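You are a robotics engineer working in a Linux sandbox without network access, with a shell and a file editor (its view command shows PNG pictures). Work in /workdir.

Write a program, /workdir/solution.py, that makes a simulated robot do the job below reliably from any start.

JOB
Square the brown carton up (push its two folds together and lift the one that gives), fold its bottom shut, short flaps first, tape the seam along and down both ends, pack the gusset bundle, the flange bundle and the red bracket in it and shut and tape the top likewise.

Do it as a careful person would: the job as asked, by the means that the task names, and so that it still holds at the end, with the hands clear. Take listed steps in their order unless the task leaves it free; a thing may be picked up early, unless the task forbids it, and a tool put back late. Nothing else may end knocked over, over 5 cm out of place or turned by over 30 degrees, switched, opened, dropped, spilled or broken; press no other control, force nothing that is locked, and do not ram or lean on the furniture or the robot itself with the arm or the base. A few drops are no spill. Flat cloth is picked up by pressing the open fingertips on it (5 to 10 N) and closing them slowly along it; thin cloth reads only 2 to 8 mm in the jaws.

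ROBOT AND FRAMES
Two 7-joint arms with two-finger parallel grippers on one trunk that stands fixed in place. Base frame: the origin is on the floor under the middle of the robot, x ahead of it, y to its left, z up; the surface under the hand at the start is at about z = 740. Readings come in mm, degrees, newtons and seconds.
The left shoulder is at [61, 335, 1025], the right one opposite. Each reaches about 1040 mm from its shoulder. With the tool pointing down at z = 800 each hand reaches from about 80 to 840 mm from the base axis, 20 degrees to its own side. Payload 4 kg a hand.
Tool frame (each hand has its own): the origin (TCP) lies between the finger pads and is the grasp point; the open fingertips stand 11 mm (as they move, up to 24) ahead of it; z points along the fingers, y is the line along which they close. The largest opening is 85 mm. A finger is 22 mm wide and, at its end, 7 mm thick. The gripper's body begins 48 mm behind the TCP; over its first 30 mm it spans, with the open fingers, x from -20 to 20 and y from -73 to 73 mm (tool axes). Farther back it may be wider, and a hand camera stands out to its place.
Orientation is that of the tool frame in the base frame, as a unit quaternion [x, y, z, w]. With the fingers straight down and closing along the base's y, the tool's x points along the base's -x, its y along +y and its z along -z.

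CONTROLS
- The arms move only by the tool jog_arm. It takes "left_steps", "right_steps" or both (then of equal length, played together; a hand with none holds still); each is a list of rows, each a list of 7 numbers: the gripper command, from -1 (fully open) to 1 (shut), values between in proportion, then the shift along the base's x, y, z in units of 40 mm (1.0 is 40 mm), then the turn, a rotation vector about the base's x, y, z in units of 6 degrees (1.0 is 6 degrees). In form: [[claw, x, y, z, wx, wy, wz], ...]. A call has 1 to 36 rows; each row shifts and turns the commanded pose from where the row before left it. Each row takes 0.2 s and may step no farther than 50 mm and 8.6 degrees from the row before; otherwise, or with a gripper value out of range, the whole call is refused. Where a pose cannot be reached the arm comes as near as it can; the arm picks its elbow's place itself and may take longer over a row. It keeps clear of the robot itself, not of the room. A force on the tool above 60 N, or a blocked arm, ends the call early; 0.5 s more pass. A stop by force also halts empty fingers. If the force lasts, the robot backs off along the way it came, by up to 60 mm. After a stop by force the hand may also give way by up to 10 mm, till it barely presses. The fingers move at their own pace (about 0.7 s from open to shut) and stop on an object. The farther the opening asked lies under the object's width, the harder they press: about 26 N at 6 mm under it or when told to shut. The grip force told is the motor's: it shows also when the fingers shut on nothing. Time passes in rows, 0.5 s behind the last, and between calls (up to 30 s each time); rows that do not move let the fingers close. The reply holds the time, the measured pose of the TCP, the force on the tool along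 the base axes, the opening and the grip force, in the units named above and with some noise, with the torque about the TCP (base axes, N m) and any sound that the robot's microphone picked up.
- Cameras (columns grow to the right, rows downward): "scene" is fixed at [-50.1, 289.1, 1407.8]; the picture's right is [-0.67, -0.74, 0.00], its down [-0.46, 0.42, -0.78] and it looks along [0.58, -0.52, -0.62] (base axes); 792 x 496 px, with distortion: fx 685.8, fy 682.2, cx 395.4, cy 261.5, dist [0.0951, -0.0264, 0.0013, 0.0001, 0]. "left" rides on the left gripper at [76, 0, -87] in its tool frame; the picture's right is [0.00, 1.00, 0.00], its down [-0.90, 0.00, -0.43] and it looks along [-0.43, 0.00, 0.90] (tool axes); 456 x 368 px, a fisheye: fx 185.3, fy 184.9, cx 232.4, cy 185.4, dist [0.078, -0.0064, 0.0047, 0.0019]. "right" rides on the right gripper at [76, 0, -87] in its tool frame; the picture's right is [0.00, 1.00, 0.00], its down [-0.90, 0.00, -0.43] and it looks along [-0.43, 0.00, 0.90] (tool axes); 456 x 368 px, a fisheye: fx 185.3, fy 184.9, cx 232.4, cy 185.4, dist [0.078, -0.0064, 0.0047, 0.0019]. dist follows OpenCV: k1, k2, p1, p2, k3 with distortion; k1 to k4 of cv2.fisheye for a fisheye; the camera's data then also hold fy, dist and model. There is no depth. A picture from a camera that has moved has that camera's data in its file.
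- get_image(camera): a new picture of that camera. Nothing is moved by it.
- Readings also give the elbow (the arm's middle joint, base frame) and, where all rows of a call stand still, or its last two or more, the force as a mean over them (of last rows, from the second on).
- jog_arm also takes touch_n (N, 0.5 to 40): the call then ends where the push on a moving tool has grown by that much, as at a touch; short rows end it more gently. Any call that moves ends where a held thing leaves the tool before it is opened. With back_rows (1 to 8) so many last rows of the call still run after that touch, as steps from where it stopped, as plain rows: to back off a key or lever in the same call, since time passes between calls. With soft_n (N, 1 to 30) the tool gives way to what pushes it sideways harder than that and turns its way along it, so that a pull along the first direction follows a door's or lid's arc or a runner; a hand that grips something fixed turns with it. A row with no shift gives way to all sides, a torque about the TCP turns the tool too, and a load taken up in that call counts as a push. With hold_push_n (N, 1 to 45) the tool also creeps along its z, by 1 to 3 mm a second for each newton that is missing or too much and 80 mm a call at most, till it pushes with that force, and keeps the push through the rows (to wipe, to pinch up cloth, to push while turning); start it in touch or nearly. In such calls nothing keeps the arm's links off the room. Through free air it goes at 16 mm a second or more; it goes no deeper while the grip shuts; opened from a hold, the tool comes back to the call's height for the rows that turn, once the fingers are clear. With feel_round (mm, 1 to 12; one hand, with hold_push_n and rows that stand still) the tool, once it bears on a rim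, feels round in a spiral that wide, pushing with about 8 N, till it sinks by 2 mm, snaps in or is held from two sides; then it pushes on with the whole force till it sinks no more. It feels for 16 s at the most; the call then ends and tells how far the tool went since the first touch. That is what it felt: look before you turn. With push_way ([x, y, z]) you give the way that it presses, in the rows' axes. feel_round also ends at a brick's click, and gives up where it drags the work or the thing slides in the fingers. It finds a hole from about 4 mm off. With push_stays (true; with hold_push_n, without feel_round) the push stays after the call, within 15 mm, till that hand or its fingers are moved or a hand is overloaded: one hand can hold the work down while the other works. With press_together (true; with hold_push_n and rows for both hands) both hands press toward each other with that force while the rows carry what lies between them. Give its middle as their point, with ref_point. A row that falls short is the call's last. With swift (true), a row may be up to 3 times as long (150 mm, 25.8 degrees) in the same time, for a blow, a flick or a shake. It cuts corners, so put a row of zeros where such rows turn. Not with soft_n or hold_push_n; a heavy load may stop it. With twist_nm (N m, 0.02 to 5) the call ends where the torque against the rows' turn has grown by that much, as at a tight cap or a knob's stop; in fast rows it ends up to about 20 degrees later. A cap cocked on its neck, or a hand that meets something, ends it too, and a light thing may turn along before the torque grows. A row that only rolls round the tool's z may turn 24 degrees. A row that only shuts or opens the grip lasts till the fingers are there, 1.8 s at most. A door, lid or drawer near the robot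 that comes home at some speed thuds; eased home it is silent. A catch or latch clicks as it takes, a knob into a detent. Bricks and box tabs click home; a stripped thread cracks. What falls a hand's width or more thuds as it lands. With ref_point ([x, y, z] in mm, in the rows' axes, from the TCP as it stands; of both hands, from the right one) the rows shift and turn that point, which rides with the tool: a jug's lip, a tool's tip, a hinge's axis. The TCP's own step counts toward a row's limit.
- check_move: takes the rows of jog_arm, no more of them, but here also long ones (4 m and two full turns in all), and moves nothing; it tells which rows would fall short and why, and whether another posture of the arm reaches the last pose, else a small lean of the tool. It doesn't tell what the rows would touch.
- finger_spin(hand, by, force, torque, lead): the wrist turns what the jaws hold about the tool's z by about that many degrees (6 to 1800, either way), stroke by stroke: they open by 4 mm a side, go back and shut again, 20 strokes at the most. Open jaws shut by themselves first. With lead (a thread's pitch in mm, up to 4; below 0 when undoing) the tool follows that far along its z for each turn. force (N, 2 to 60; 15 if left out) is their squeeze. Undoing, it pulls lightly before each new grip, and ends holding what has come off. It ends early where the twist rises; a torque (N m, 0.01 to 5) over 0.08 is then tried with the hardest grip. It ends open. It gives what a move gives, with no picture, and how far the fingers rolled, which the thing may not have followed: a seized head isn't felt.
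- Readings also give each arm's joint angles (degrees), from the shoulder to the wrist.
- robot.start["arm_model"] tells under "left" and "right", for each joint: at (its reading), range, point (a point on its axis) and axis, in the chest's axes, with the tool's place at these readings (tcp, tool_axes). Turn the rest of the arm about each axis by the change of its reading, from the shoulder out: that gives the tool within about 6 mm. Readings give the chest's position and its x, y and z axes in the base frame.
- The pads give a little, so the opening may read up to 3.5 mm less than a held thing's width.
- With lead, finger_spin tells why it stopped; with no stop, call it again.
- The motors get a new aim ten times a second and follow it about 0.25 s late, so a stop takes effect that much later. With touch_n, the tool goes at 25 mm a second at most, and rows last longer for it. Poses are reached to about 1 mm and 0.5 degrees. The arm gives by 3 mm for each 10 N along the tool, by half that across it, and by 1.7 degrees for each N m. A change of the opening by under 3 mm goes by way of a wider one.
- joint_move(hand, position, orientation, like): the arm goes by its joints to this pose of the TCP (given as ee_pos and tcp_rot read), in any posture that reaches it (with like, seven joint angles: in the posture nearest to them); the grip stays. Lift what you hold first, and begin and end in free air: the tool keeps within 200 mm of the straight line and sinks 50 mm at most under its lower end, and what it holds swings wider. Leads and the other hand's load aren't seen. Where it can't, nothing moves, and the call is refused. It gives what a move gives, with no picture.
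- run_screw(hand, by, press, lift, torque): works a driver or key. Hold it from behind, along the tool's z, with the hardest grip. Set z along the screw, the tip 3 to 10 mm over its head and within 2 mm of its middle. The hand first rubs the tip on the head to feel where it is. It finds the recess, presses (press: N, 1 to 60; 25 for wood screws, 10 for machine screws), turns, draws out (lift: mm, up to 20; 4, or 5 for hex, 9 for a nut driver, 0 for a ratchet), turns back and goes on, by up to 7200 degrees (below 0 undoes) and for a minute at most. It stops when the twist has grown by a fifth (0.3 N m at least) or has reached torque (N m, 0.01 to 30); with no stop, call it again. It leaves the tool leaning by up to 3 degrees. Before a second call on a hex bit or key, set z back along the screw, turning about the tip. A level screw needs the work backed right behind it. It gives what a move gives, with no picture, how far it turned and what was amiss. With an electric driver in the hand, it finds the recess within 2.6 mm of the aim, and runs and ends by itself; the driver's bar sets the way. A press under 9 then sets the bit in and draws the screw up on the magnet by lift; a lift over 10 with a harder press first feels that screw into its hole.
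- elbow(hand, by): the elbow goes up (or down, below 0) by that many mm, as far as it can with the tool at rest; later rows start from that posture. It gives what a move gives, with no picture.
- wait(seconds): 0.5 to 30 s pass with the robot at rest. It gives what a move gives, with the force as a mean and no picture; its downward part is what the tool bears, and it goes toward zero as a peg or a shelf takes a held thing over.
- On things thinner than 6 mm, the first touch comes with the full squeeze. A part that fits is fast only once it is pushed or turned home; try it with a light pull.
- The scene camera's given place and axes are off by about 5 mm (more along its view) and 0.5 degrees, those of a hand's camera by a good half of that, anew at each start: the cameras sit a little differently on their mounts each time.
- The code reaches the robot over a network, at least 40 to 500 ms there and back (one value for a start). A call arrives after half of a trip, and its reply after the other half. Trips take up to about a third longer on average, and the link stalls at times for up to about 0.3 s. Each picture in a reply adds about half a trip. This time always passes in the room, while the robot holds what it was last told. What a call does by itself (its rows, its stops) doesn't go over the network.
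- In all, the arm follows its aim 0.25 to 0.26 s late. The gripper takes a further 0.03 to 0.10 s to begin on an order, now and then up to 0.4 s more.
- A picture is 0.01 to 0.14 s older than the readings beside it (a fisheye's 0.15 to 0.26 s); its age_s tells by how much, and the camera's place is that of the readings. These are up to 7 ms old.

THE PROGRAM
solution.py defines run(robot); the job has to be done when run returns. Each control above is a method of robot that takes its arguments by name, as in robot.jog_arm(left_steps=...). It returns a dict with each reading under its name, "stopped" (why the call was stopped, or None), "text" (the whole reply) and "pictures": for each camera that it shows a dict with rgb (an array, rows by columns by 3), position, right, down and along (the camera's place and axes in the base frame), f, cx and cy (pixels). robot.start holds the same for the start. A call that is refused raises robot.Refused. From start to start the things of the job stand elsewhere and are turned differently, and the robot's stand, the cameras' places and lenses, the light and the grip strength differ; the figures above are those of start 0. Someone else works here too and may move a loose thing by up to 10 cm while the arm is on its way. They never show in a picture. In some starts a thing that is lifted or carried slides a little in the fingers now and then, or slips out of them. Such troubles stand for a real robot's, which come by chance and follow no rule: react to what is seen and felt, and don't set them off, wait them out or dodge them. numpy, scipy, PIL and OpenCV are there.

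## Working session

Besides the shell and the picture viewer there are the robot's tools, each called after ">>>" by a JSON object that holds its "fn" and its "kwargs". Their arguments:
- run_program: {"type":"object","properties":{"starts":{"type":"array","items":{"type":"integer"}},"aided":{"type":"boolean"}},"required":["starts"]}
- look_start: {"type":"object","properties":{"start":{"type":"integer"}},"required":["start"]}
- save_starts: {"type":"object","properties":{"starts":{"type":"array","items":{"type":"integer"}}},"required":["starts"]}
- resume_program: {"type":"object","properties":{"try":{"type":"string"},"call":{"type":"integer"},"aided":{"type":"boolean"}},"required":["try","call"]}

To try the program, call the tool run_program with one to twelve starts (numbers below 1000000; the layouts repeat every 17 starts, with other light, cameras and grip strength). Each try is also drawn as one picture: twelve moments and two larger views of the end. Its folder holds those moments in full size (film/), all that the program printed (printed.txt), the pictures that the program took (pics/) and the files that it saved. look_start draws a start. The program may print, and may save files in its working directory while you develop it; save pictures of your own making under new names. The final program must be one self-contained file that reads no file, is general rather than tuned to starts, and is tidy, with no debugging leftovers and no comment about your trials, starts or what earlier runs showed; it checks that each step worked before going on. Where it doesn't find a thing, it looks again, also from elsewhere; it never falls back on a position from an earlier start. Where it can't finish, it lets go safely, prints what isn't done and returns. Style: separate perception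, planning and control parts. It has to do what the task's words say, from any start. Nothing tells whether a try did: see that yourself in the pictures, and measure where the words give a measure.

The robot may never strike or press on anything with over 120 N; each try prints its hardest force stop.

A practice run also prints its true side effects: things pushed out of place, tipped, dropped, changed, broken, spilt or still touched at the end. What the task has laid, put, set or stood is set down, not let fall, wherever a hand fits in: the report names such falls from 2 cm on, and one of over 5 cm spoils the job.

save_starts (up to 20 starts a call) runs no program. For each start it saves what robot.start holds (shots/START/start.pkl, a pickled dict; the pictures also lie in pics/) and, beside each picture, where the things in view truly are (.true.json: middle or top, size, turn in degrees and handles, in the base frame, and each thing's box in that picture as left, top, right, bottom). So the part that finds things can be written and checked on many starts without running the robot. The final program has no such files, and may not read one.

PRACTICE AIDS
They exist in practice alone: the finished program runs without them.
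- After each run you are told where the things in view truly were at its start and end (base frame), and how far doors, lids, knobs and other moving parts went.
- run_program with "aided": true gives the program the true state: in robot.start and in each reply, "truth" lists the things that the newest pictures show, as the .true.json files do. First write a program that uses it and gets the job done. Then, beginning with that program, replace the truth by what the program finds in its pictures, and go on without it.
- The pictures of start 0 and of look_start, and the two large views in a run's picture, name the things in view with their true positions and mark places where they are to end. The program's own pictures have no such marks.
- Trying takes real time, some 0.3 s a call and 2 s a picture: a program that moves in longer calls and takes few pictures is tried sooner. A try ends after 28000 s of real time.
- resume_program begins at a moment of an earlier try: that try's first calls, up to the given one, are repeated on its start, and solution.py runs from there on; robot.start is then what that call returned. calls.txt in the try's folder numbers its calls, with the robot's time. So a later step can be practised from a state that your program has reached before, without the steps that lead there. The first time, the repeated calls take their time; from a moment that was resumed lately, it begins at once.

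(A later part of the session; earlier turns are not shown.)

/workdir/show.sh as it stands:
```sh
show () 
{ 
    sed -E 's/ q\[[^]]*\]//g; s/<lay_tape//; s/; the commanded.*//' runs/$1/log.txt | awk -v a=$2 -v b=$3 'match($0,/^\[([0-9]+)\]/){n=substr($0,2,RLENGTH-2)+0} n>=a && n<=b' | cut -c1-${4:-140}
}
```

```bash
cd /workdir && . show.sh; show 064_start115 80 112 200; echo; show 064_start120 120 142 200
```

```text
[80] grip_lightly<take_gun 292s | r [444 -660 774] F[0.6 0. 0.5] g22/8 
[81] take_gun 296s | r [483 -644 866] F[-0.5 -0.8 -4.8] g22/8 
[82] take_gun 298s | r [483 -644 866] F[0.3 -0.1 -3.2] g22/20 
   @83 hold [[0.97, 0.83]] (47.9, array([-55.6, -17.5,   0.8])) TRUE 47.7 [-53.8 -17.1   2.1]
[84] 307s | r [520 -206 1150] F[1. -0.6 -3.1] g22/20 
[85] 310s | r [559 -110 1051] F[-0.2 -0.2 -0.3] g38/0 !! heard: thud
[86] 312s | r [560 -110 1050] F[-0.2 0.4 0.2] g0/16 
[87] withdraw 315s | r [574 -97 1125] F[0. 0.2 0.6] g0/16 !! right hand out of reach, approached as far as the arm can: row 8 (row 8: joint 6 at its end (1 is at the shoulder); short by 4.0 m
[88] put_gun_down 317s | r [574 -97 1125] F[0.8 0.3 -0.8] g45/0 
[89] search<look_for_gun joint_move 322s | r [518 -129 1075] F[0. 0. -1.] g45/0 
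[90] search<look_for_gun 324s | l [400 145 1075] F[-0.2 -0.3 -0.3] g55/0 | r [518 -129 1075] F[-0.5 0.2 -0.4] g85/0 
   @91 find_gun [[0.7, 0.54], [0.91, 0.86]] ('[615 -68 769] 237.7', 'lie', [3])  ERR [ -3   3 -20] -1.3 tilt 90
   @@ landed to 1 {'centre': [611.0, -69.0, 789.0], 'yaw': -121.0, 'tilt': 90, 'handles': [[659.0, 11.0, 772.0]]}
[93] search<look_for_gun 329s | l [400 145 1075] F[-0.2 0.1 -0.3] g55/0 | r [575 -88 1076] F[-0.4 -0.4 -0.2] g85/0 
   @94 find_gun [[0.68, 0.57], [0.95, 0.88]] ('[612 -73 769] 240.4', 'lie', [4])  ERR [  3   3 -20] 1.4 tilt 90
[95] take_gun<fetch_gun 337s | r [576 -62 1074] F[-0.3 -0.7 1. ] g45/0 
[96] take_gun<fetch_gun 339s | r [636 -30 883] F[0.8 -0.2 -0.4] g45/0 
   @97 find_gun_again [[0.96, 0.88]] ('[614 -66 769] 238.9', 'lie', [3])  ERR [ -4   1 -20] -0.1 tilt 90
[98] take_gun<fetch_gun 342s | r [641 -23 853] F[0.4 0.3 0.1] g45/0 
[99] take_gun<fetch_gun 345s | r [642 -23 824] F[0.5 -0.7 0.3] g45/0 !! stopped in row 3 (right hand): the force on the tool changed by as much as was asked
PRINT Trying to put back: something is in the way of the fingers.
[100] 347s | r [571 -61 1072] F[0.8 -0.1 -1.5] g45/0 
[101] search<look_for_gun 352s | l [400 145 1075] F[-0.4 -0.4 -0.8] g55/0 | r [571 -92 1074] F[0.3 0.6 -0.2] g85/0 
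   @102 find_gun [[0.72, 0.59], [0.9, 0.9]] ('[615 -64 769] 243.7', 'lie', [4])  ERR [ -7   3 -20] 2.7 tilt 90
PRINT Not yet done: put back.
[103] search<look_for_gun 356s | l [400 145 1075] F[0.1 0.1 -0.5] g55/0 | r [573 -83 1074] F[0.7 0.4 0.1] g85/0 
   @104 find_gun [[0.7, 0.55], [0.89, 0.89]] ('[615 -63 769] 244.1', 'lie', [4])  ERR [ -7   3 -20] 3.1 tilt 90
[105] take_gun<fetch_gun 363s | r [564 -55 1074] F[0.2 -0.1 0.6] g45/0 
[106] take_gun<fetch_gun 365s | r [635 -18 880] F[-0.9 0.7 0.6] g45/0 
   @107 find_gun_again [[0.96, 0.87]] ('[613 -65 769] 241.2', 'lie', [3])  ERR [ -4   2 -20] 0.2 tilt 90
[108] take_gun<fetch_gun 368s | r [636 -20 851] F[0.5 0. 0. ] g45/0 
[109] take_gun<fetch_gun 370s | r [636 -19 828] F[0.1 0.1 1.7] g45/0 !! stopped in row 2 (right hand): the force on the tool changed by as much as was asked
PRINT Trying to put back: something is in the way of the fingers.
[110] 373s | r [564 -57 1074] F[-0.1 0.5 -0.6] g45/0 
[111] search<look_for_gun 378s | l [400 145 1075] F[-0.1 0.7 0.2] g55/0 | r [573 -82 1076] F[-0.4 0.1 -0.1] g85/0 
   @112 find_gun [[0.7, 0.56], [0.88, 0.86]] ('[613 -69 769] 240.1', 'lie', [3])  ERR [ -2   5 -20] -0.9 tilt 90
PRINT Not yet done: put back.
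   @@ stuck {'centre': [608.0, -69.0, 789.0], 'yaw': -119.0, 'tilt': 90, 'handles': [[653.0, 13.0, 772.0]]}
PRINT The carton is packed, shut and taped.

[122] search<look_for_gun 369s | l [400 144 1075] F[-0.6 -0.5 -0.3] g55/0 | r [606 -134 1075] F[-0.6 0.4 0.4] g85/0 
   @123 find_gun [[0.66], [0.97, 0.87]] ('[ 650 -119  769] 262.4', 'lie', [1])  ERR [-3  2  2] 0.4 tilt 176
[124] take_gun<fetch_gun 375s | r [590 -108 1075] F[0.1 -0.6 1. ] g45/0 
[125] take_gun<fetch_gun 377s | r [672 -73 878] F[-0.3 0.8 0.4] g45/0 
   @126 find_gun_again [[0.96, 0.88]] ('[ 649 -121  769] 262.2', 'lie', [1])  ERR [-1  1  2] 0.2 tilt 176
[127] take_gun<fetch_gun 379s | r [672 -76 827] F[0.6 -1.6 1.1] g45/0 
[128] take_gun<fetch_gun 381s | r [672 -75 816] F[-0.2 0.9 1.5] g45/0 !! stopped in row 2 (right hand): the force on the tool changed by as much as was asked
PRINT Trying to put back: something is in the way of the fingers.
[129] 383s | r [590 -111 1075] F[-0.3 0.4 -0.6] g45/0 
[130] search<look_for_gun 387s | l [400 144 1075] F[-0.6 0.3 0.6] g55/0 | r [600 -138 1074] F[0.5 0.2 -0.1] g85/0 
   @131 find_gun [[0.74], [0.98, 0.86]] ('[ 651 -118  769] 262.2', 'lie', [1])  ERR [-3  2  2] 0.2 tilt 176
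PRINT Not yet done: put back.
[132] search<look_for_gun 390s | l [400 144 1075] F[0.1 0. -0.3] g55/0 | r [600 -138 1074] F[0.2 -0.4 -0.3] g85/0 
   @133 find_gun [[0.65], [0.98, 0.86]] ('[ 651 -118  769] 262.2', 'lie', [1])  ERR [-3  2  2] 0.2 tilt 176
[134] take_gun<fetch_gun 396s | r [593 -109 1075] F[0.2 -0.3 -0.8] g45/0 
[135] take_gun<fetch_gun 398s | r [675 -72 878] F[0.9 0.1 -0.2] g45/0 
   @136 find_gun_again [[0.96, 0.83]] ('[ 650 -120  769] 262.5', 'lie', [1])  ERR [-1  2  2] 0.5 tilt 176
[137] take_gun<fetch_gun 400s | r [674 -75 828] F[-0.3 0.1 0.3] g45/0 
[138] take_gun<fetch_gun 402s | r [674 -75 816] F[0.1 0. 1.2] g45/1 !! stopped in row 2 (right hand): the force on the tool changed by as much as was asked
PRINT Trying to put back: something is in the way of the fingers.
[139] 404s | r [590 -111 1075] F[-0.9 -0.2 0. ] g45/0 
[140] search<look_for_gun 408s | l [400 144 1075] F[-0.1 0.9 0.4] g55/0 | r [600 -138 1075] F[-0.7 -0.1 -0.6] g85/0 
   @141 find_gun [[0.71], [0.98, 0.86]] ('[ 651 -118  769] 262.1', 'lie', [1])  ERR [-3  2  2] 0.1 tilt 176
PRINT Not yet done: put back.
   @@ stuck {'centre': [648.0, -121.0, 767.0], 'yaw': -98.0, 'tilt': 176, 'handles': [[679.0, -31.0, 761.0]]}
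PRINT The carton is packed, shut and taped.
```

```bash
cd /workdir && . show.sh; show 064_start114 76 174 180; ls runs/064_start115/pics | tail -20
```

```text
[77] take_gun 281s | r [396 -644 1075] F[-0.3 -0.1 0.8] g45/0 
[78] take_gun 284s | r [397 -645 876] F[0.1 -0.3 0.4] g45/0 
   @79 find_gun_again [[1.0, 0.67]] ('[ 483 -625  769] 0.8', 'lie', [0])  ERR [-1  0  0] -0.2 tilt 0
[80] take_gun 286s | r [414 -642 829] F[-0.3 0.5 0.5] g45/0 
[81] take_gun 290s | r [435 -642 774] F[0. -0.2 -0.1] g45/0 
[82] grip_lightly<take_gun 292s | r [435 -642 774] F[-0.4 -1.4 -0.2] g22/6 
[83] grip_lightly<take_gun 294s | r [435 -642 774] F[0.7 -0.9 0.2] g22/13 
[84] take_gun 297s | r [476 -642 866] F[0.2 0. -4. ] g22/13 
[85] take_gun 299s | r [476 -642 866] F[-0.2 0.2 -4.1] g22/43 
   @86 hold [[0.99, 0.83]] (44.0, array([-55.6, -17.5,  -0.1])) TRUE 43.7 [-56.2 -17.3  -0.6]
[87] 308s | r [518 -229 1160] F[-1.2 -0.5 0.4] g38/0 !! heard: thud
[88] 310s | r [518 -229 1160] F[0. 0.4 -0.6] g0/35 
[89] withdraw 312s | r [534 -217 1170] F[-0.3 0.2 -0.8] g0/34 
[90] put_gun_down 314s | r [534 -217 1170] F[-0.5 -0.2 0.3] g45/0 
[91] search<look_for_gun 318s | l [400 144 1074] F[1. -0.5 0.3] g56/0 | r [477 -241 1074] F[0.1 -0.3 0.1] g85/0 
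   @92 find_gun [[], [0.96, 0.82]] ('[ 635 -200  769] 252.3', 'lie', [1])  ERR [-1  0  2] 1.3 tilt 176
   @@ landed to 0.75 {'centre': [635.0, -201.0, 767.0], 'yaw': -109.0, 'tilt': 176, 'handles': [[681.0, -118.0, 761.0]]}
[94] search<look_for_gun 322s | l [400 144 1075] F[0.2 -0.3 -1.2] g56/0 | r [593 -214 1074] F[-0.1 0.2 1.2] g85/0 
[95] search<look_for_gun 324s | l [400 144 1074] F[-1.3 0. -0.8] g56/0 | r [591 -210 1075] F[0.6 0.4 -0.1] g85/0 
   @96 find_gun [[0.78], [0.97, 0.86]] ('[ 635 -200  769] 252.2', 'lie', [1])  ERR [-1  0  2] 1.2 tilt 176
[97] take_gun<fetch_gun 330s | r [587 -173 1076] F[-0.5 0.2 -0.4] g45/0 
[98] take_gun<fetch_gun 332s | r [672 -139 876] F[-0.6 0.1 0.5] g45/0 
   @99 find_gun_again [[0.97, 0.8]] ('[ 636 -200  769] 251.8', 'lie', [1])  ERR [-1  1  2] 0.8 tilt 176
[100] take_gun<fetch_gun 335s | r [670 -149 827] F[0.4 -0.4 0.3] g45/0 
[101] take_gun<fetch_gun 339s | r [666 -157 770] F[-3. 1.5 3.8] g45/0 
[102] grip_lightly<take_gun 341s | r [666 -157 768] F[-0.2 -0.8 -0.4] g22/10 
[103] take_gun<fetch_gun 345s | r [647 -222 888] F[-0.7 -0.2 -3.8] g22/12 
[104] take_gun<fetch_gun 347s | r [647 -222 887] F[0. -0.2 -4.2] g22/43 
   @105 hold [[0.28, 0.28]] None TRUE 39.4 [-59.5  17.3  -3.2]
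[106] put_gun_down<fetch_gun 350s | r [561 -244 1135] F[0.1 -1.5 -4.9] g22/43 
[107] put_gun_down<fetch_gun 355s | r [476 -641 1136] F[0.1 -0.3 -3.9] g22/42 
[108] put_gun_down<fetch_gun 358s | r [476 -644 901] F[0.1 -0.7 -3.8] g22/43 
   @109 hold [[0.27, 0.27]] None TRUE 39.6 [-59.4  17.5  -3.3]
[110] put_gun_down<fetch_gun 360s | r [476 -643 881] F[-0.2 0.1 -3.6] g22/43 
[111] put_gun_down<fetch_gun 362s | r [476 -642 864] F[0.2 -0.6 -4.5] g22/42 
[112] put_gun_down<fetch_gun 364s | r [476 -642 865] F[0.1 0.4 -4.3] g22/14 
[113] put_gun_down<fetch_gun 368s | r [436 -642 779] F[-2.6 0.2 -2.1] g22/13 
[114] put_gun_down<fetch_gun 370s | r [436 -642 779] F[0. -0.7 -0.6] g45/0 
[115] put_gun_down<fetch_gun 373s | r [398 -642 883] F[-0.3 -0.6 -0.2] g45/0 
   @116 find_gun_again [[0.79, 0.75]] ('[ 493 -647  769] 9.1', 'lie', [4])  ERR [ 3 10  0] 8.1 tilt 180
[117] search<look_for_gun 375s | r [398 -642 1075] F[-0.3 0.4 0.4] g45/0 
[118] search<look_for_gun 378s | l [400 144 1074] F[0.1 -0.5 0.7] g56/0 | r [457 -621 1075] F[0.4 -1. -0.1] g85/0 
   @119 find_gun [[], [0.97, 0.79]] ('[ 490 -656  769] 1.6', 'lie', [1])  ERR [0 1 0] 0.6 tilt 180
[120] turn_gun_over<return_gun 382s | r [359 -642 1075] F[0. 0.5 -0.2] g54/0 
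[121] turn_gun_over<return_gun 384s | r [358 -639 857] F[-0.3 -0.2 0.1] g54/0 
[122] turn_gun_over<return_gun 389s | r [357 -640 768] F[0.2 0.2 0.1] g54/0 
[123] grip_lightly<turn_gun_over 391s | r [357 -641 768] F[-0.3 -0.8 -1.2] g22/13 
[124] turn_gun_over<return_gun 397s | r [496 -636 1049] F[0.2 1.1 -0.2] g19/0 !! stopped in row 25 (right hand): the held thing left the tool
[125] turn_gun_over<return_gun 399s | r [495 -637 1048] F[-0.3 0.1 -0.3] g0/35 
[126] turn_gun_over<return_gun 407s | r [587 -643 1036] F[-0.4 -0.6 -0.3] g0/35 
[127] turn_gun_over<return_gun 408s | r [587 -642 1036] F[-0.7 -0.8 0.4] g0/36 
[128] turn_gun_over<return_gun 411s | r [587 -642 1036] F[-0.6 -0.3 -0.4] g45/0 
[129] search<look_for_gun 412s | r [588 -642 1077] F[-0.2 0.2 0.1] g45/0 
[130] search<look_for_gun 417s | l [400 146 1074] F[-0.6 0.2 -0.7] g56/0 | r [459 -612 1076] F[-0.4 1. -0.4] g85/0 
   @131 find_gun [[], [0.97, 0.81]] ('[ 405 -545  769] 50.5', 'lie', [1])  ERR [-2  3  2] -0.5 tilt 176
[132] take_gun<fetch_gun 422s | r [337 -600 1077] F[-0.8 0.4 -0.5] g45/0 
[133] take_gun<fetch_gun 424s | r [337 -601 873] F[-0.6 0.2 -0.4] g46/0 
   @134 find_gun_again [[0.98, 0.79]] ('[ 407 -546  769] 51.8', 'lie', [1])  ERR [-1  2  2] 0.8 tilt 176
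[135] take_gun<fetch_gun 427s | r [350 -589 827] F[0.8 -0.3 0.3] g45/0 
[136] take_gun<fetch_gun 430s | r [364 -574 770] F[0.2 0.6 0. ] g45/0 
[137] grip_lightly<take_gun 433s | r [364 -574 770] F[1.1 -1.1 -0.1] g22/12 
[138] take_gun<fetch_gun 436s | r [388 -540 862] F[-1.2 0.2 -4.3] g22/13 
[139] take_gun<fetch_gun 438s | r [388 -540 862] F[-0.5 -0.2 -4.8] g22/43 
   @140 hold [[0.23, 0.21]] None TRUE 44.6 [-57.7  17.1   0.1]
[141] fetch_gun<return_gun 443s | r [476 -644 888] F[0.4 0. -3.8] g22/43 
   @142 hold [[0.27, 0.27]] None TRUE 44.9 [-57.8  18.1   0. ]
[143] put_gun_down<fetch_gun 446s | r [477 -644 882] F[0.3 0.8 -3.9] g22/43 
[144] put_gun_down<fetch_gun 448s | r [476 -644 865] F[-0.2 0.5 -4.3] g22/43 
[145] put_gun_down<fetch_gun 449s | r [476 -644 864] F[0.5 0.8 -3.9] g22/13 
[146] put_gun_down<fetch_gun 453s | r [437 -644 779] F[0.7 0.5 -2. ] g22/13 
[147] put_gun_down<fetch_gun 455s | r [437 -644 780] F[-0.3 -0.1 -0.3] g45/0 
[148] put_gun_down<fetch_gun 458s | r [399 -644 883] F[0.6 0.8 -0.4] g45/0 
   @149 find_gun_again [[0.6, 0.56]] None  TRUE [ 488 -660  769] 1.0 tilt 180
[150] search<look_for_gun 460s | r [399 -644 1075] F[0.1 0. -0.4] g45/0 
[151] search<look_for_gun 463s | l [400 146 1074] F[-0.2 0.4 -0.4] g56/0 | r [403 -616 1077] F[-0.6 0.2 0.5] g84/0 
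   @152 find_gun [[], [0.98, 0.81]] ('[ 487 -658  769] 361.5', 'lie', [1])  ERR [-1  2  0] 0.5 tilt 180
[153] turn_gun_over<return_gun 466s | r [356 -644 1077] F[-0.4 0.7 0.2] g55/0 
[154] turn_gun_over<return_gun 469s | r [356 -643 857] F[-0.7 -0.4 0.6] g55/0 
[155] turn_gun_over<return_gun 474s | r [357 -646 767] F[-0.2 -0.1 0.3] g55/0 
[156] grip_lightly<turn_gun_over 476s | r [357 -646 767] F[-0.3 0. -0.7] g22/12 
[157] turn_gun_over<return_gun 482s | r [481 -640 1041] F[-0.5 0.3 1. ] g19/0 !! stopped in row 24 (right hand): the held thing left the tool
[158] turn_gun_over<return_gun 484s | r [481 -640 1041] F[0.3 0. -0.6] g0/35 
[159] turn_gun_over<return_gun 492s | r [588 -640 1036] F[-0.4 -0.1 -0.3] g0/35 
[160] turn_gun_over<return_gun 493s | r [588 -640 1036] F[0.4 -0.4 -0.4] g0/36 
[161] turn_gun_over<return_gun 495s | r [588 -640 1036] F[0.1 0.2 0.3] g45/0 
PRINT Trying to put back: the tape gun does not come to lie as it lay.
[162] 496s | r [588 -638 1077] F[0.8 -0.2 -0.3] g45/0 
[163] search<look_for_gun 503s | l [400 146 1074] F[0. 0.6 0.6] g56/0 | r [445 -614 1076] F[0.4 0.2 -0.2] g85/0 
   @164 find_gun [[0.67], [0.95, 0.86]] ('[ 416 -761  769] 66.2', 'lie', [3])  ERR [  1   4 -20] -0.8 tilt 90
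PRINT Not yet done: put back.
[165] search<look_for_gun 506s | l [400 146 1074] F[-0.2 -0.4 -0.7] g56/0 | r [388 -726 1077] F[0.9 0.6 0.3] g85/0 
   @166 find_gun [[0.63], [0.97, 0.95]] ('[ 418 -763  769] 68.6', 'lie', [3])  ERR [  0   1 -20] 1.6 tilt 90
[167] take_gun<fetch_gun 513s | r [352 -773 1076] F[-0.8 -0.6 0.4] g45/0 
[168] take_gun<fetch_gun 515s | r [386 -845 898] F[0. 1. -1.1] g45/0 
   @169 find_gun_again [[0.96, 0.94]] ('[ 417 -765  769] 66.2', 'lie', [3])  ERR [ -3   1 -20] -0.8 tilt 90
[170] take_gun<fetch_gun 518s | r [389 -830 851] F[0.7 0. 0.4] g45/0 
[171] take_gun<fetch_gun 520s | r [394 -820 823] F[-0.7 -0.4 0.4] g45/0 !! stopped in row 3 (right hand): the force on the tool changed by as much as was asked
PRINT Trying to put back: something is in the way of the fingers.
[172] 522s | r [366 -768 1073] F[-0.4 0.4 -1. ] g45/0 
[173] search<look_for_gun 527s | l [400 144 1074] F[-0.1 0.7 -0.2] g56/0 | r [386 -729 1075] F[0.4 -0.2 0.4] g85/0 
   @174 find_gun [[0.65], [0.95, 0.92]] ('[ 424 -745  769] 66.2', 'lie', [4])  ERR [ 18   3 -20] -0.8 tilt 90
PRINT Not yet done: put back.
   @@ stuck {'centre': [419.0, -762.0, 789.0], 'yaw': 67.0, 'tilt': 90, 'handles': [[383.0, -849.0, 772.0]]}
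PRINT The carton is packed, shut and taped.
102_right.json
102_right.png
110_right.json
110_right.png
119_right.json
119_right.png
120_right.json
120_right.png
122_right.json
122_right.png
126_right.json
126_right.png
131_right.json
131_right.png
134_right.json
134_right.png
137_right.json
137_right.png
143_right.json
143_right.png
```

```bash
cd /workdir && for f in $(grep -l "turn_gun_over" runs/06*/log.txt runs/05[5-9]*/log.txt); do echo "## $f"; grep -A2 "grip_lightly<turn_gun_over" $f | sed -E 's/ q\[[^]]*\]//g' | cut -c1-170; done 2>&1 | head -120
```

```text
## runs/063_start102/log.txt
## runs/063_start104/log.txt
## runs/063_start106/log.txt
[100] grip_lightly<turn_gun_over 332s | r [668 3 766] F[-0.3 0.1 0.7] g22/10 
[101] turn_gun_over<get_gun_face_up 338s | r [622 -147 1049] F[-0.3 -0.1 -4.6] g22/10 
[102] turn_gun_over<get_gun_face_up 340s | r [621 -147 1049] F[0.2 -0.9 -4.6] g22/36 
## runs/063_start109/log.txt
## runs/064_start114/log.txt
[123] grip_lightly<turn_gun_over 391s | r [357 -641 768] F[-0.3 -0.8 -1.2] g22/13 
[124] turn_gun_over<return_gun 397s | r [496 -636 1049] F[0.2 1.1 -0.2] g19/0 !! stopped in row 25 (right hand): the held thing left the tool; the commanded pose is now t
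[125] turn_gun_over<return_gun 399s | r [495 -637 1048] F[-0.3 0.1 -0.3] g0/35 
--
[156] grip_lightly<turn_gun_over 476s | r [357 -646 767] F[-0.3 0. -0.7] g22/12 
[157] turn_gun_over<return_gun 482s | r [481 -640 1041] F[-0.5 0.3 1. ] g19/0 !! stopped in row 24 (right hand): the held thing left the tool; the commanded pose is now t
[158] turn_gun_over<return_gun 484s | r [481 -640 1041] F[0.3 0. -0.6] g0/35 
## runs/064_start118/log.txt
[144] grip_lightly<turn_gun_over 390s | r [359 -546 766] F[0.9 -0.9 0.8] g22/10 
[145] turn_gun_over<return_gun 396s | r [506 -549 1049] F[0.1 0.3 -4.2] g22/8 
[146] turn_gun_over<return_gun 398s | r [506 -549 1048] F[-0.1 0.3 -3.5] g22/34 
```

```bash
cd /workdir && . show.sh; show 064_start118 84 160 170; echo ....; show 064_start118 226 290 170; echo ...; show 064_start118 318 345 170
```

```text
[85] 273s | r [517 -177 1145] F[-0.3 -1.1 -0.1] g38/0 !! heard: thud
[86] 276s | r [517 -175 1145] F[0. 0.5 0.1] g0/28 
[87] withdraw 278s | r [532 -162 1177] F[-0.2 -0.3 0.8] g0/28 
[88] put_gun_down 280s | r [532 -162 1177] F[-0.7 -0.9 0.6] g45/0 
[89] search<look_for_gun 284s | l [399 146 1075] F[-0.1 0.5 -0.6] g55/0 | r [475 -190 1075] F[0.4 0.8 0.1] g85/0 
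   @90 find_gun [[0.72], [0.79, 0.79]] None 
[91] search<look_for_gun 287s | l [399 146 1075] F[0.2 0.1 0.3] g55/0 | r [449 -70 1075] F[-0.4 -0.3 0.8] g85/0 
   @92 find_gun [[0.62], [0.85, 0.84]] None  TRUE [623 -21 796] -67.0 tilt 119
[93] search<look_for_gun 291s | l [399 146 1075] F[0.4 0.6 0.1] g55/0 | r [442 -308 1074] F[0.2 0.5 0.4] g85/0 
   @94 find_gun [[], [0.79, 0.79]] None 
[95] search<look_for_gun 294s | l [399 146 1075] F[-0.2 0.2 -0.5] g55/0 | r [583 -187 1075] F[0.5 0.5 0.5] g85/0 
   @96 find_gun [[0.81, 0.66], [0.83, 0.82]] None  TRUE [623 -21 796] -67.0 tilt 119
[97] search<look_for_gun 298s | l [399 146 1075] F[-0.2 -0.7 -0.6] g55/0 | r [365 -194 1074] F[0.2 -0.3 0.1] g85/0 
   @98 find_gun [[], []] None 
[99] search<look_for_gun 301s | l [399 146 1075] F[0.1 -0.2 0.8] g55/0 | r [582 -427 1075] F[0. -0.1 -0.8] g85/0 
   @100 find_gun [[], []] None 
[101] search<look_for_gun 305s | l [399 146 1075] F[-0.5 0.2 0.9] g55/0 | r [525 11 1076] F[-0.5 0.2 -1.2] g85/0 
   @102 find_gun [[0.53], [0.95, 0.95]] ('[649 -25 769] 296.6', 'lie', [4])  ERR [ 13  23 -27] 3.6 tilt 119
   @@ landed to 0.8 {'centre': [623.0, -21.0, 796.0], 'yaw': -67.0, 'tilt': 119, 'handles': [[594.0, 68.0, 782.0]]}
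[104] search<look_for_gun 308s | l [399 146 1075] F[0.3 0.7 0.5] g55/0 | r [573 -63 1075] F[0.6 -0.4 -0.1] g85/0 
   @105 find_gun [[0.8, 0.54], [0.96, 0.93]] ('[644 -15 769] 296.5', 'lie', [3])  ERR [  3  21 -27] 3.5 tilt 119
[106] take_gun<fetch_gun 313s | r [535 -14 1075] F[0.5 -0.2 0.2] g45/0 
[107] take_gun<fetch_gun 315s | r [612 48 900] F[-0.3 0.8 0.5] g45/0 
   @108 find_gun_again [[0.91, 0.88]] ('[646 -30 769] 297.7', 'lie', [3])  ERR [ 18  18 -27] 4.7 tilt 119
[109] take_gun<fetch_gun 317s | r [617 25 851] F[-0.2 -0.2 0.2] g45/0 
[110] take_gun<fetch_gun 319s | r [617 25 845] F[-0.5 -0.7 0.8] g46/1 !! stopped in row 1 (right hand): the force on the tool changed by as much as was asked
PRINT Trying to put back: something is in the way of the fingers.
[111] 321s | r [545 -31 1076] F[0.7 -0.2 -0.4] g45/0 
[112] search<look_for_gun 324s | l [400 145 1075] F[-0.4 -0.2 -0.6] g55/0 | r [571 -56 1076] F[-0.3 -0.4 -0.1] g85/0 
   @113 find_gun [[0.77, 0.59], [0.95, 0.94]] ('[644 -15 769] 297.4', 'lie', [3])  ERR [  2  23 -25] 3.4 tilt 121
PRINT Not yet done: put back.
[114] search<look_for_gun 327s | l [400 145 1075] F[0.1 0.3 0.5] g55/0 | r [571 -56 1076] F[0.2 -0.1 0.7] g85/0 
   @115 find_gun [[0.77, 0.56], [0.96, 0.94]] ('[644 -15 769] 297.5', 'lie', [3])  ERR [  2  23 -25] 3.5 tilt 121
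[116] take_gun<fetch_gun 333s | r [536 -16 1075] F[0.3 0.5 -0.9] g45/0 
[117] take_gun<fetch_gun 335s | r [613 46 903] F[1.1 -0.5 -0.8] g45/0 
   @118 find_gun_again [[0.88, 0.88]] ('[640 -10 769] 300.6', 'lie', [4])  ERR [ -5  21 -25] 6.6 tilt 121
[119] take_gun<fetch_gun 337s | r [610 41 842] F[-4.3 -2.1 13.6] g47/4 
[120] take_gun<fetch_gun 338s | r [611 40 822] F[-0.6 0.3 -0.5] g45/0 
[121] take_gun<fetch_gun 340s | r [610 42 831] F[-0.5 -0.6 0.6] g45/0 
[122] take_gun<fetch_gun 344s | r [615 33 770] F[-0.3 -0.3 -0.2] g45/0 
[123] grip_lightly<take_gun 345s | r [615 33 770] F[0.3 0.6 1. ] g37/26 
[124] take_gun<fetch_gun 349s | r [649 -24 890] F[-0.3 -0.1 -4.4] g36/26 
[125] take_gun<fetch_gun 351s | r [649 -24 890] F[0.2 0.1 -3.8] g36/25 
   @126 hold [[0.37, 0.37]] None TRUE 6.3 [-58.9  19.  -13.1]
[127] put_gun_down<fetch_gun 353s | r [540 -93 1137] F[-0.8 -0.5 -4.2] g35/27 
[128] put_gun_down<fetch_gun 357s | r [470 -562 1134] F[0.1 0.6 -4.3] g36/27 
[129] put_gun_down<fetch_gun 360s | r [471 -562 900] F[-0.5 -0.1 -3. ] g36/27 
   @130 hold [[0.31, 0.29]] None TRUE 9.0 [-57.7  19.1 -12.9]
[131] put_gun_down<fetch_gun 361s | r [471 -562 880] F[-0.4 -0.4 -4.1] g36/27 
[132] put_gun_down<fetch_gun 363s | r [471 -562 863] F[0.1 -0.6 -4.1] g36/27 
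[133] put_gun_down<fetch_gun 365s | r [471 -562 863] F[-0.3 0.1 -3.4] g36/27 
[134] put_gun_down<fetch_gun 369s | r [432 -553 779] F[0.3 0.3 -4.4] g36/27 
[135] put_gun_down<fetch_gun 372s | r [432 -552 778] F[0.1 -0.6 0.6] g45/0 
[136] put_gun_down<fetch_gun 374s | r [395 -543 882] F[0.6 0. 0.3] g45/0 
   @137 find_gun_again [[0.98, 0.74]] ('[ 488 -568  769] 358.2', 'lie', [1])  ERR [-1  2  2] 1.2 tilt 176
[138] search<look_for_gun 376s | r [395 -544 1074] F[1.2 0.2 -1.1] g45/0 
[139] search<look_for_gun 379s | l [400 145 1075] F[-0.4 0.3 -0.3] g55/0 | r [449 -546 1075] F[-0.3 0.1 -0.1] g85/0 
   @140 find_gun [[], [0.98, 0.78]] ('[ 489 -568  769] 358.1', 'lie', [1])  ERR [0 2 2] 1.1 tilt 176
[141] turn_gun_over<return_gun 381s | r [359 -546 1075] F[0. 0. 0.2] g55/0 
[142] turn_gun_over<return_gun 384s | r [358 -546 855] F[0.2 0. -0.9] g55/0 
[143] turn_gun_over<return_gun 388s | r [359 -546 766] F[0.5 1.1 0.1] g55/0 
[144] grip_lightly<turn_gun_over 390s | r [359 -546 766] F[0.9 -0.9 0.8] g22/10 
[145] turn_gun_over<return_gun 396s | r [506 -549 1049] F[0.1 0.3 -4.2] g22/8 
[146] turn_gun_over<return_gun 398s | r [506 -549 1048] F[-0.1 0.3 -3.5] g22/34 
[147] turn_gun_over<return_gun 406s | r [578 -590 1033] F[-1.2 -0.7 -3.7] g22/34 
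[148] turn_gun_over<return_gun 408s | r [578 -590 1019] F[0.3 -0.4 -2.4] g22/34 !! stopped in row 5 (right hand): the force on the tool changed by as much as was asked
[149] turn_gun_over<return_gun 409s | r [578 -589 1019] F[-0.2 0.5 -2.5] g22/7 
[150] turn_gun_over<return_gun 417s | r [352 -534 775] F[0.1 0. 8.3] g22/8 
[151] turn_gun_over<return_gun 418s | r [352 -534 775] F[-0.2 -1.2 8.3] g22/8 
[152] turn_gun_over<return_gun 421s | r [351 -534 775] F[-0.1 0. 0.1] g45/0 
[153] search<look_for_gun 423s | r [350 -533 1076] F[-0.4 -0.7 -0.2] g45/0 
[154] search<look_for_gun joint_move 432s | r [325 -515 1075] F[1.2 -0.2 -0.2] g45/0 
[155] search<look_for_gun 433s | l [400 145 1075] F[-0.1 0.3 0.3] g55/0 | r [325 -515 1075] F[-0.9 0.2 -0.2] g85/0 
   @156 find_gun [[1.0]] ('[ 497 -552  769] 345.9', 'lie', [0])  ERR [-1  0  0] -0.1 tilt 0
[157] search<look_for_carton joint_move 437s | r [384 -233 1075] F[0.2 0. 0.3] g85/0 
[158] search<look_for_carton 438s | l [400 145 1075] F[-0.6 -0.2 0.4] g55/0 | r [384 -233 1075] F[0.4 0. 0.2] g85/0 
   @159 carton [[0.9]] [ 374 -182  864] -116.3 [87 85 55  0]  ERR [-1 -1  0] -0.3 [87 97 53]
=== drop to 0.34 from call 159
[160] reach_carton<slide_to joint_move 446s | r [310 -318 1075] F[0.7 0.2 0.8] g85/0 
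....
[226] take_gun<fetch_gun 590s | r [536 -72 1076] F[0.3 1. 0.4] g45/0 
[227] take_gun<fetch_gun 592s | r [594 -35 901] F[-0.6 0.2 -0.5] g45/0 
   @228 find_gun_again [[0.94, 0.9]] ('[ 573 -104  769] 253.1', 'lie', [3])  ERR [  2   1 -20] -1.9 tilt 90
[229] take_gun<fetch_gun 595s | r [588 -45 852] F[1.4 1.4 -0.5] g45/0 
[230] take_gun<fetch_gun 597s | r [588 -49 828] F[-0.1 0.4 0.4] g45/0 !! stopped in row 2 (right hand): the force on the tool changed by as much as was asked
PRINT Trying to put back: something is in the way of the fingers.
[231] 599s | r [536 -81 1075] F[0.7 -0.6 -0.4] g45/0 
[232] search<look_for_gun 604s | l [400 145 1074] F[0.6 -0.3 0.1] g55/0 | r [535 -122 1075] F[0.3 0. -0.4] g85/0 
   @233 find_gun [[0.69, 0.56], [0.88, 0.87]] ('[ 575 -102  769] 253.0', 'lie', [3])  ERR [  0   3 -20] -2.0 tilt 90
PRINT Not yet done: put back.
[234] search<look_for_gun 607s | l [400 145 1074] F[0.9 0. -1.5] g55/0 | r [534 -122 1075] F[0.7 0.1 -0.2] g85/0 
   @235 find_gun [[0.71, 0.56], [0.87, 0.87]] ('[586 -79 769] 249.9', 'lie', [4])  ERR [-26   8 -20] -5.1 tilt 90
[236] take_gun<fetch_gun joint_move 615s | r [526 -70 1075] F[0.1 -0.1 0. ] g85/0 
[237] take_gun<fetch_gun 616s | r [526 -70 1075] F[0.3 0.7 0.5] g45/0 
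[238] take_gun<fetch_gun 619s | r [609 -16 880] F[-0.1 -0.2 0.2] g45/0 
   @239 find_gun_again [[0.92, 0.89]] ('[575 -91 769] 255.9', 'lie', [3])  ERR [-12   0 -20] 0.9 tilt 90
[240] take_gun<fetch_gun 621s | r [590 -31 851] F[0. 0.2 0. ] g45/0 
[241] take_gun<fetch_gun 624s | r [587 -42 792] F[0.2 -0.6 0.3] g45/0 
[242] grip_lightly<take_gun 626s | r [587 -42 793] F[1.6 0.1 0.8] g34/35 
[243] take_gun<fetch_gun 630s | r [571 -104 912] F[0. -0.4 -3.7] g34/35 
[244] take_gun<fetch_gun 632s | r [571 -104 912] F[0.3 -0.2 -4.2] g34/35 
   @245 hold [[0.37, 0.36]] None TRUE 8.0 [-64.3   0.2  15.6]
[246] put_gun_down<fetch_gun 634s | r [520 -133 1135] F[0.7 0.1 -3.9] g34/35 
[247] put_gun_down<fetch_gun 639s | r [482 -568 1135] F[0. -0.4 -3.8] g34/35 
[248] put_gun_down<fetch_gun 642s | r [481 -567 901] F[-0.1 0.4 -4.2] g34/35 
   @249 hold [[0.41, 0.41]] None TRUE 10.2 [-65.4   0.6  15.6]
[250] put_gun_down<fetch_gun 644s | r [482 -568 882] F[0.3 -0.8 -4.3] g34/35 
[251] put_gun_down<fetch_gun 646s | r [482 -567 864] F[0.1 0.1 -4.3] g34/34 
[252] put_gun_down<fetch_gun 648s | r [482 -567 864] F[-0.2 -0.1 -4.1] g34/35 
[253] put_gun_down<fetch_gun 651s | r [446 -559 793] F[-0.6 1.1 21.9] g34/35 
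[254] put_gun_down<fetch_gun 654s | r [446 -559 792] F[-1.1 -0.8 0. ] g45/0 
[255] put_gun_down<fetch_gun 656s | r [406 -548 882] F[-0.5 -0.7 0.3] g45/0 
   @256 find_gun_again [[0.96, 0.95]] ('[ 508 -575  769] -13.7', 'lie', [4])  ERR [ -4   1 -20] 0.3 tilt 90
[257] search<look_for_gun 659s | r [407 -550 1075] F[1.1 0.7 -0.5] g45/0 
[258] search<look_for_gun joint_move 662s | r [468 -554 1075] F[0.8 0.1 0.1] g45/0 
[259] search<look_for_gun 664s | l [400 145 1074] F[0. 0.1 -0.7] g55/0 | r [468 -554 1075] F[0.3 0.4 0.8] g85/0 
   @260 find_gun [[0.45], [0.92, 0.89]] ('[ 511 -575  769] 344.8', 'lie', [3])  ERR [ -1   2 -20] -1.2 tilt 90
[261] tip_gun_over<return_gun 667s | r [561 -538 1074] F[-0.1 0.4 0.1] g0/19 
[262] tip_gun_over<return_gun 669s | r [561 -536 923] F[-0.5 -0.1 -0.4] g0/20 
[263] tip_gun_over<return_gun 673s | r [562 -536 853] F[-0.5 0.4 0.3] g0/19 
[264] tip_gun_over<return_gun 676s | r [544 -600 854] F[0.2 0.7 0.2] g0/19 
[265] search<look_for_gun 678s | r [543 -599 1075] F[0. -0.4 -1.6] g0/19 
[266] search<look_for_gun 680s | l [400 145 1074] F[-0.2 -0.2 0.5] g55/0 | r [472 -554 1074] F[-0.2 0. -0.2] g85/0 
   @267 find_gun [[0.98, 0.72]] ('[ 472 -680  769] -39.7', 'lie', [0])  ERR [0 1 0] -0.7 tilt 0
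[268] take_gun<fetch_gun joint_move 684s | r [395 -638 1074] F[0.6 -0.2 0.6] g85/0 
[269] take_gun<fetch_gun 685s | r [395 -638 1074] F[0. -0.8 1.3] g45/0 
[270] take_gun<fetch_gun 687s | r [395 -640 877] F[-0.2 0.2 0. ] g45/0 
   @271 find_gun_again [[1.0, 0.69]] ('[ 470 -681  769] -39.5', 'lie', [0])  ERR [0 0 0] -0.5 tilt 0
[272] take_gun<fetch_gun 689s | r [406 -651 830] F[0. 0. 0.1] g45/0 
[273] take_gun<fetch_gun 693s | r [422 -664 773] F[0.3 1.2 0.9] g45/0 
[274] grip_lightly<take_gun 695s | r [422 -664 773] F[-1.7 0.9 -0.5] g22/10 
[275] take_gun<fetch_gun 698s | r [449 -690 865] F[-5.7 1. -4.3] g22/15 
[276] take_gun<fetch_gun 700s | r [448 -692 865] F[-7.3 -0.2 -3.9] g22/33 
   @277 hold [[0.96, 0.81]] (45.4, array([-55.9, -17.5,   9.3])) TRUE 47.3 [-53.  -16.6   3.8]
[278] fetch_gun<return_gun 703s | r [470 -563 885] F[0.1 0.3 -4. ] g22/32 
   @279 hold [[0.96, 0.96]] (49.2, array([-53.3, -17.5,   5.2])) TRUE 49.2 [-53.7 -17.1   4.1]
[280] put_gun_down<fetch_gun 705s | r [478 -565 885] F[-0.2 0.5 -4.7] g22/32 
[281] put_gun_down<fetch_gun 707s | r [478 -566 868] F[0.9 -0.2 -4.7] g22/32 
[282] put_gun_down<fetch_gun 709s | r [478 -566 868] F[-0.7 0.3 -3.8] g22/11 
[283] put_gun_down<fetch_gun 713s | r [440 -556 781] F[1.2 0. -0.8] g22/11 
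[284] put_gun_down<fetch_gun 714s | r [439 -554 779] F[0. 0.4 0.1] g45/0 
[285] put_gun_down<fetch_gun 717s | r [402 -546 881] F[-0.8 0.6 0.9] g45/0 
   @286 find_gun_again [[1.0, 0.63]] ('[ 488 -551  769] -15.2', 'lie', [0])  ERR [-1  1  0] -0.2 tilt 0
[287] search<look_for_carton 719s | r [401 -546 1074] F[0.6 0.1 -0.5] g45/0 
[288] search<look_for_carton joint_move 723s | r [383 -236 1075] F[-0.9 0.2 -0.2] g45/0 
[289] search<look_for_carton 725s | l [400 145 1074] F[0.1 0.1 -0.1] g55/0 | r [383 -236 1075] F[0.4 0. -0.5] g85/0 
   @290 carton [[0.8]] [ 396 -168  864] -116.6 [88 75 55  0]  ERR [ 0 -1  0] 0.4 [87 97 53]
=== drop back 0.66 from call 290
...
[318] 799s | r [443 -488 929] F[-0.7 0.8 1.1] g0/28 
[319] withdraw 804s | r [432 -496 1121] F[-0.4 -0.3 -0.3] g0/29 
[320] put_gun_down 806s | r [432 -496 1121] F[0.7 0.5 -0.3] g45/0 
[321] search<look_for_gun 808s | l [399 145 1074] F[-0.2 -0.4 0.5] g55/0 | r [401 -472 1076] F[-0.2 0.6 0.2] g85/0 
   @322 find_gun [[], []] None  TRUE [ 316 -422  784] 3.0 tilt 90
[323] search<look_for_gun 810s | l [399 145 1074] F[0.7 0.2 0.7] g55/0 | r [379 -357 1076] F[0.1 0.3 -0.3] g85/0 
   @324 find_gun [[], [0.95, 0.89]] ('[ 304 -415  769] 358.6', 'lie', [3])  ERR [-12   7 -15] -4.4 tilt 90
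   @@ landed back 0.66 {'centre': [316.0, -422.0, 784.0], 'yaw': 3.0, 'tilt': 90, 'handles': [[225.0, -427.0, 756.0]]}
[326] search<look_for_gun 813s | l [399 145 1074] F[0.4 0.2 -0.2] g55/0 | r [363 -435 1075] F[-0.7 0. 0.3] g85/0 
   @327 find_gun [[], [0.94, 0.89]] ('[ 304 -422  769] 5.0', 'lie', [3])  ERR [-12   0 -15] 2.0 tilt 90
[328] take_gun<fetch_gun 815s | r [276 -425 1076] F[1.6 0.7 -0.1] g45/0 
[329] take_gun<fetch_gun 817s | r [274 -425 899] F[0.1 -0.1 0.1] g45/0 
   @330 find_gun_again [[0.96, 0.83]] ('[ 315 -421  769] 3.3', 'lie', [3])  ERR [ -1   1 -15] 0.3 tilt 90
[331] take_gun<fetch_gun 820s | r [276 -424 851] F[0.5 0.4 0.3] g45/0 
[332] take_gun<fetch_gun 822s | r [270 -424 825] F[-0.6 0.6 0.5] g45/0 !! stopped in row 2 (right hand): the force on the tool changed by as much as was asked
PRINT Trying to put back: something is in the way of the fingers.
[333] 823s | r [271 -423 1076] F[0.3 -0.2 -1.1] g45/0 
[334] search<look_for_gun 825s | l [400 145 1076] F[-0.2 -0.3 0. ] g55/0 | r [362 -442 1076] F[-0.1 0.3 -0.6] g85/0 
   @335 find_gun [[], [0.89, 0.85]] ('[ 304 -427  769] 8.1', 'lie', [3])  ERR [-12  -4 -15] 5.1 tilt 90
PRINT Not yet done: put back.
[336] search<look_for_gun 828s | l [400 145 1076] F[0. -0.3 0.9] g55/0 | r [361 -447 1076] F[-0.3 0.4 0. ] g85/0 
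   @337 find_gun [[], [0.93, 0.84]] ('[ 304 -423  769] 5.4', 'lie', [3])  ERR [-12   0 -15] 2.4 tilt 90
[338] take_gun<fetch_gun 831s | r [276 -426 1077] F[-1. 0.8 0. ] g45/0 
[339] take_gun<fetch_gun 833s | r [275 -426 900] F[0.1 -0.7 -0.6] g45/0 
   @340 find_gun_again [[0.9, 0.85]] ('[ 321 -419  769] 0.7', 'lie', [3])  ERR [  5   3 -15] -2.3 tilt 90
[341] take_gun<fetch_gun 835s | r [282 -420 852] F[-0.3 -0.1 0.8] g45/0 
[342] take_gun<fetch_gun 837s | r [276 -420 822] F[0. 2. 5.] g45/0 !! stopped in row 2 (right hand): the force on the tool changed by as much as was asked
PRINT Trying to put back: something is in the way of the fingers.
[343] 839s | r [276 -419 1075] F[-0.4 -0.8 -0.6] g45/0 
[344] search<look_for_gun 841s | l [400 145 1076] F[-0.3 0.6 0. ] g55/0 | r [361 -443 1076] F[0.3 0.1 0. ] g85/0 
   @345 find_gun [[], [0.93, 0.87]] ('[ 303 -423  769] 5.8', 'lie', [3])  ERR [-12   1 -15] 1.8 tilt 90
PRINT Not yet done: put back.
   @@ stuck {'centre': [315.0, -423.0, 784.0], 'yaw': 4.0, 'tilt': 90, 'handles': [[225.0, -428.0, 756.0]]}
PRINT The carton is packed, shut and taped.
```

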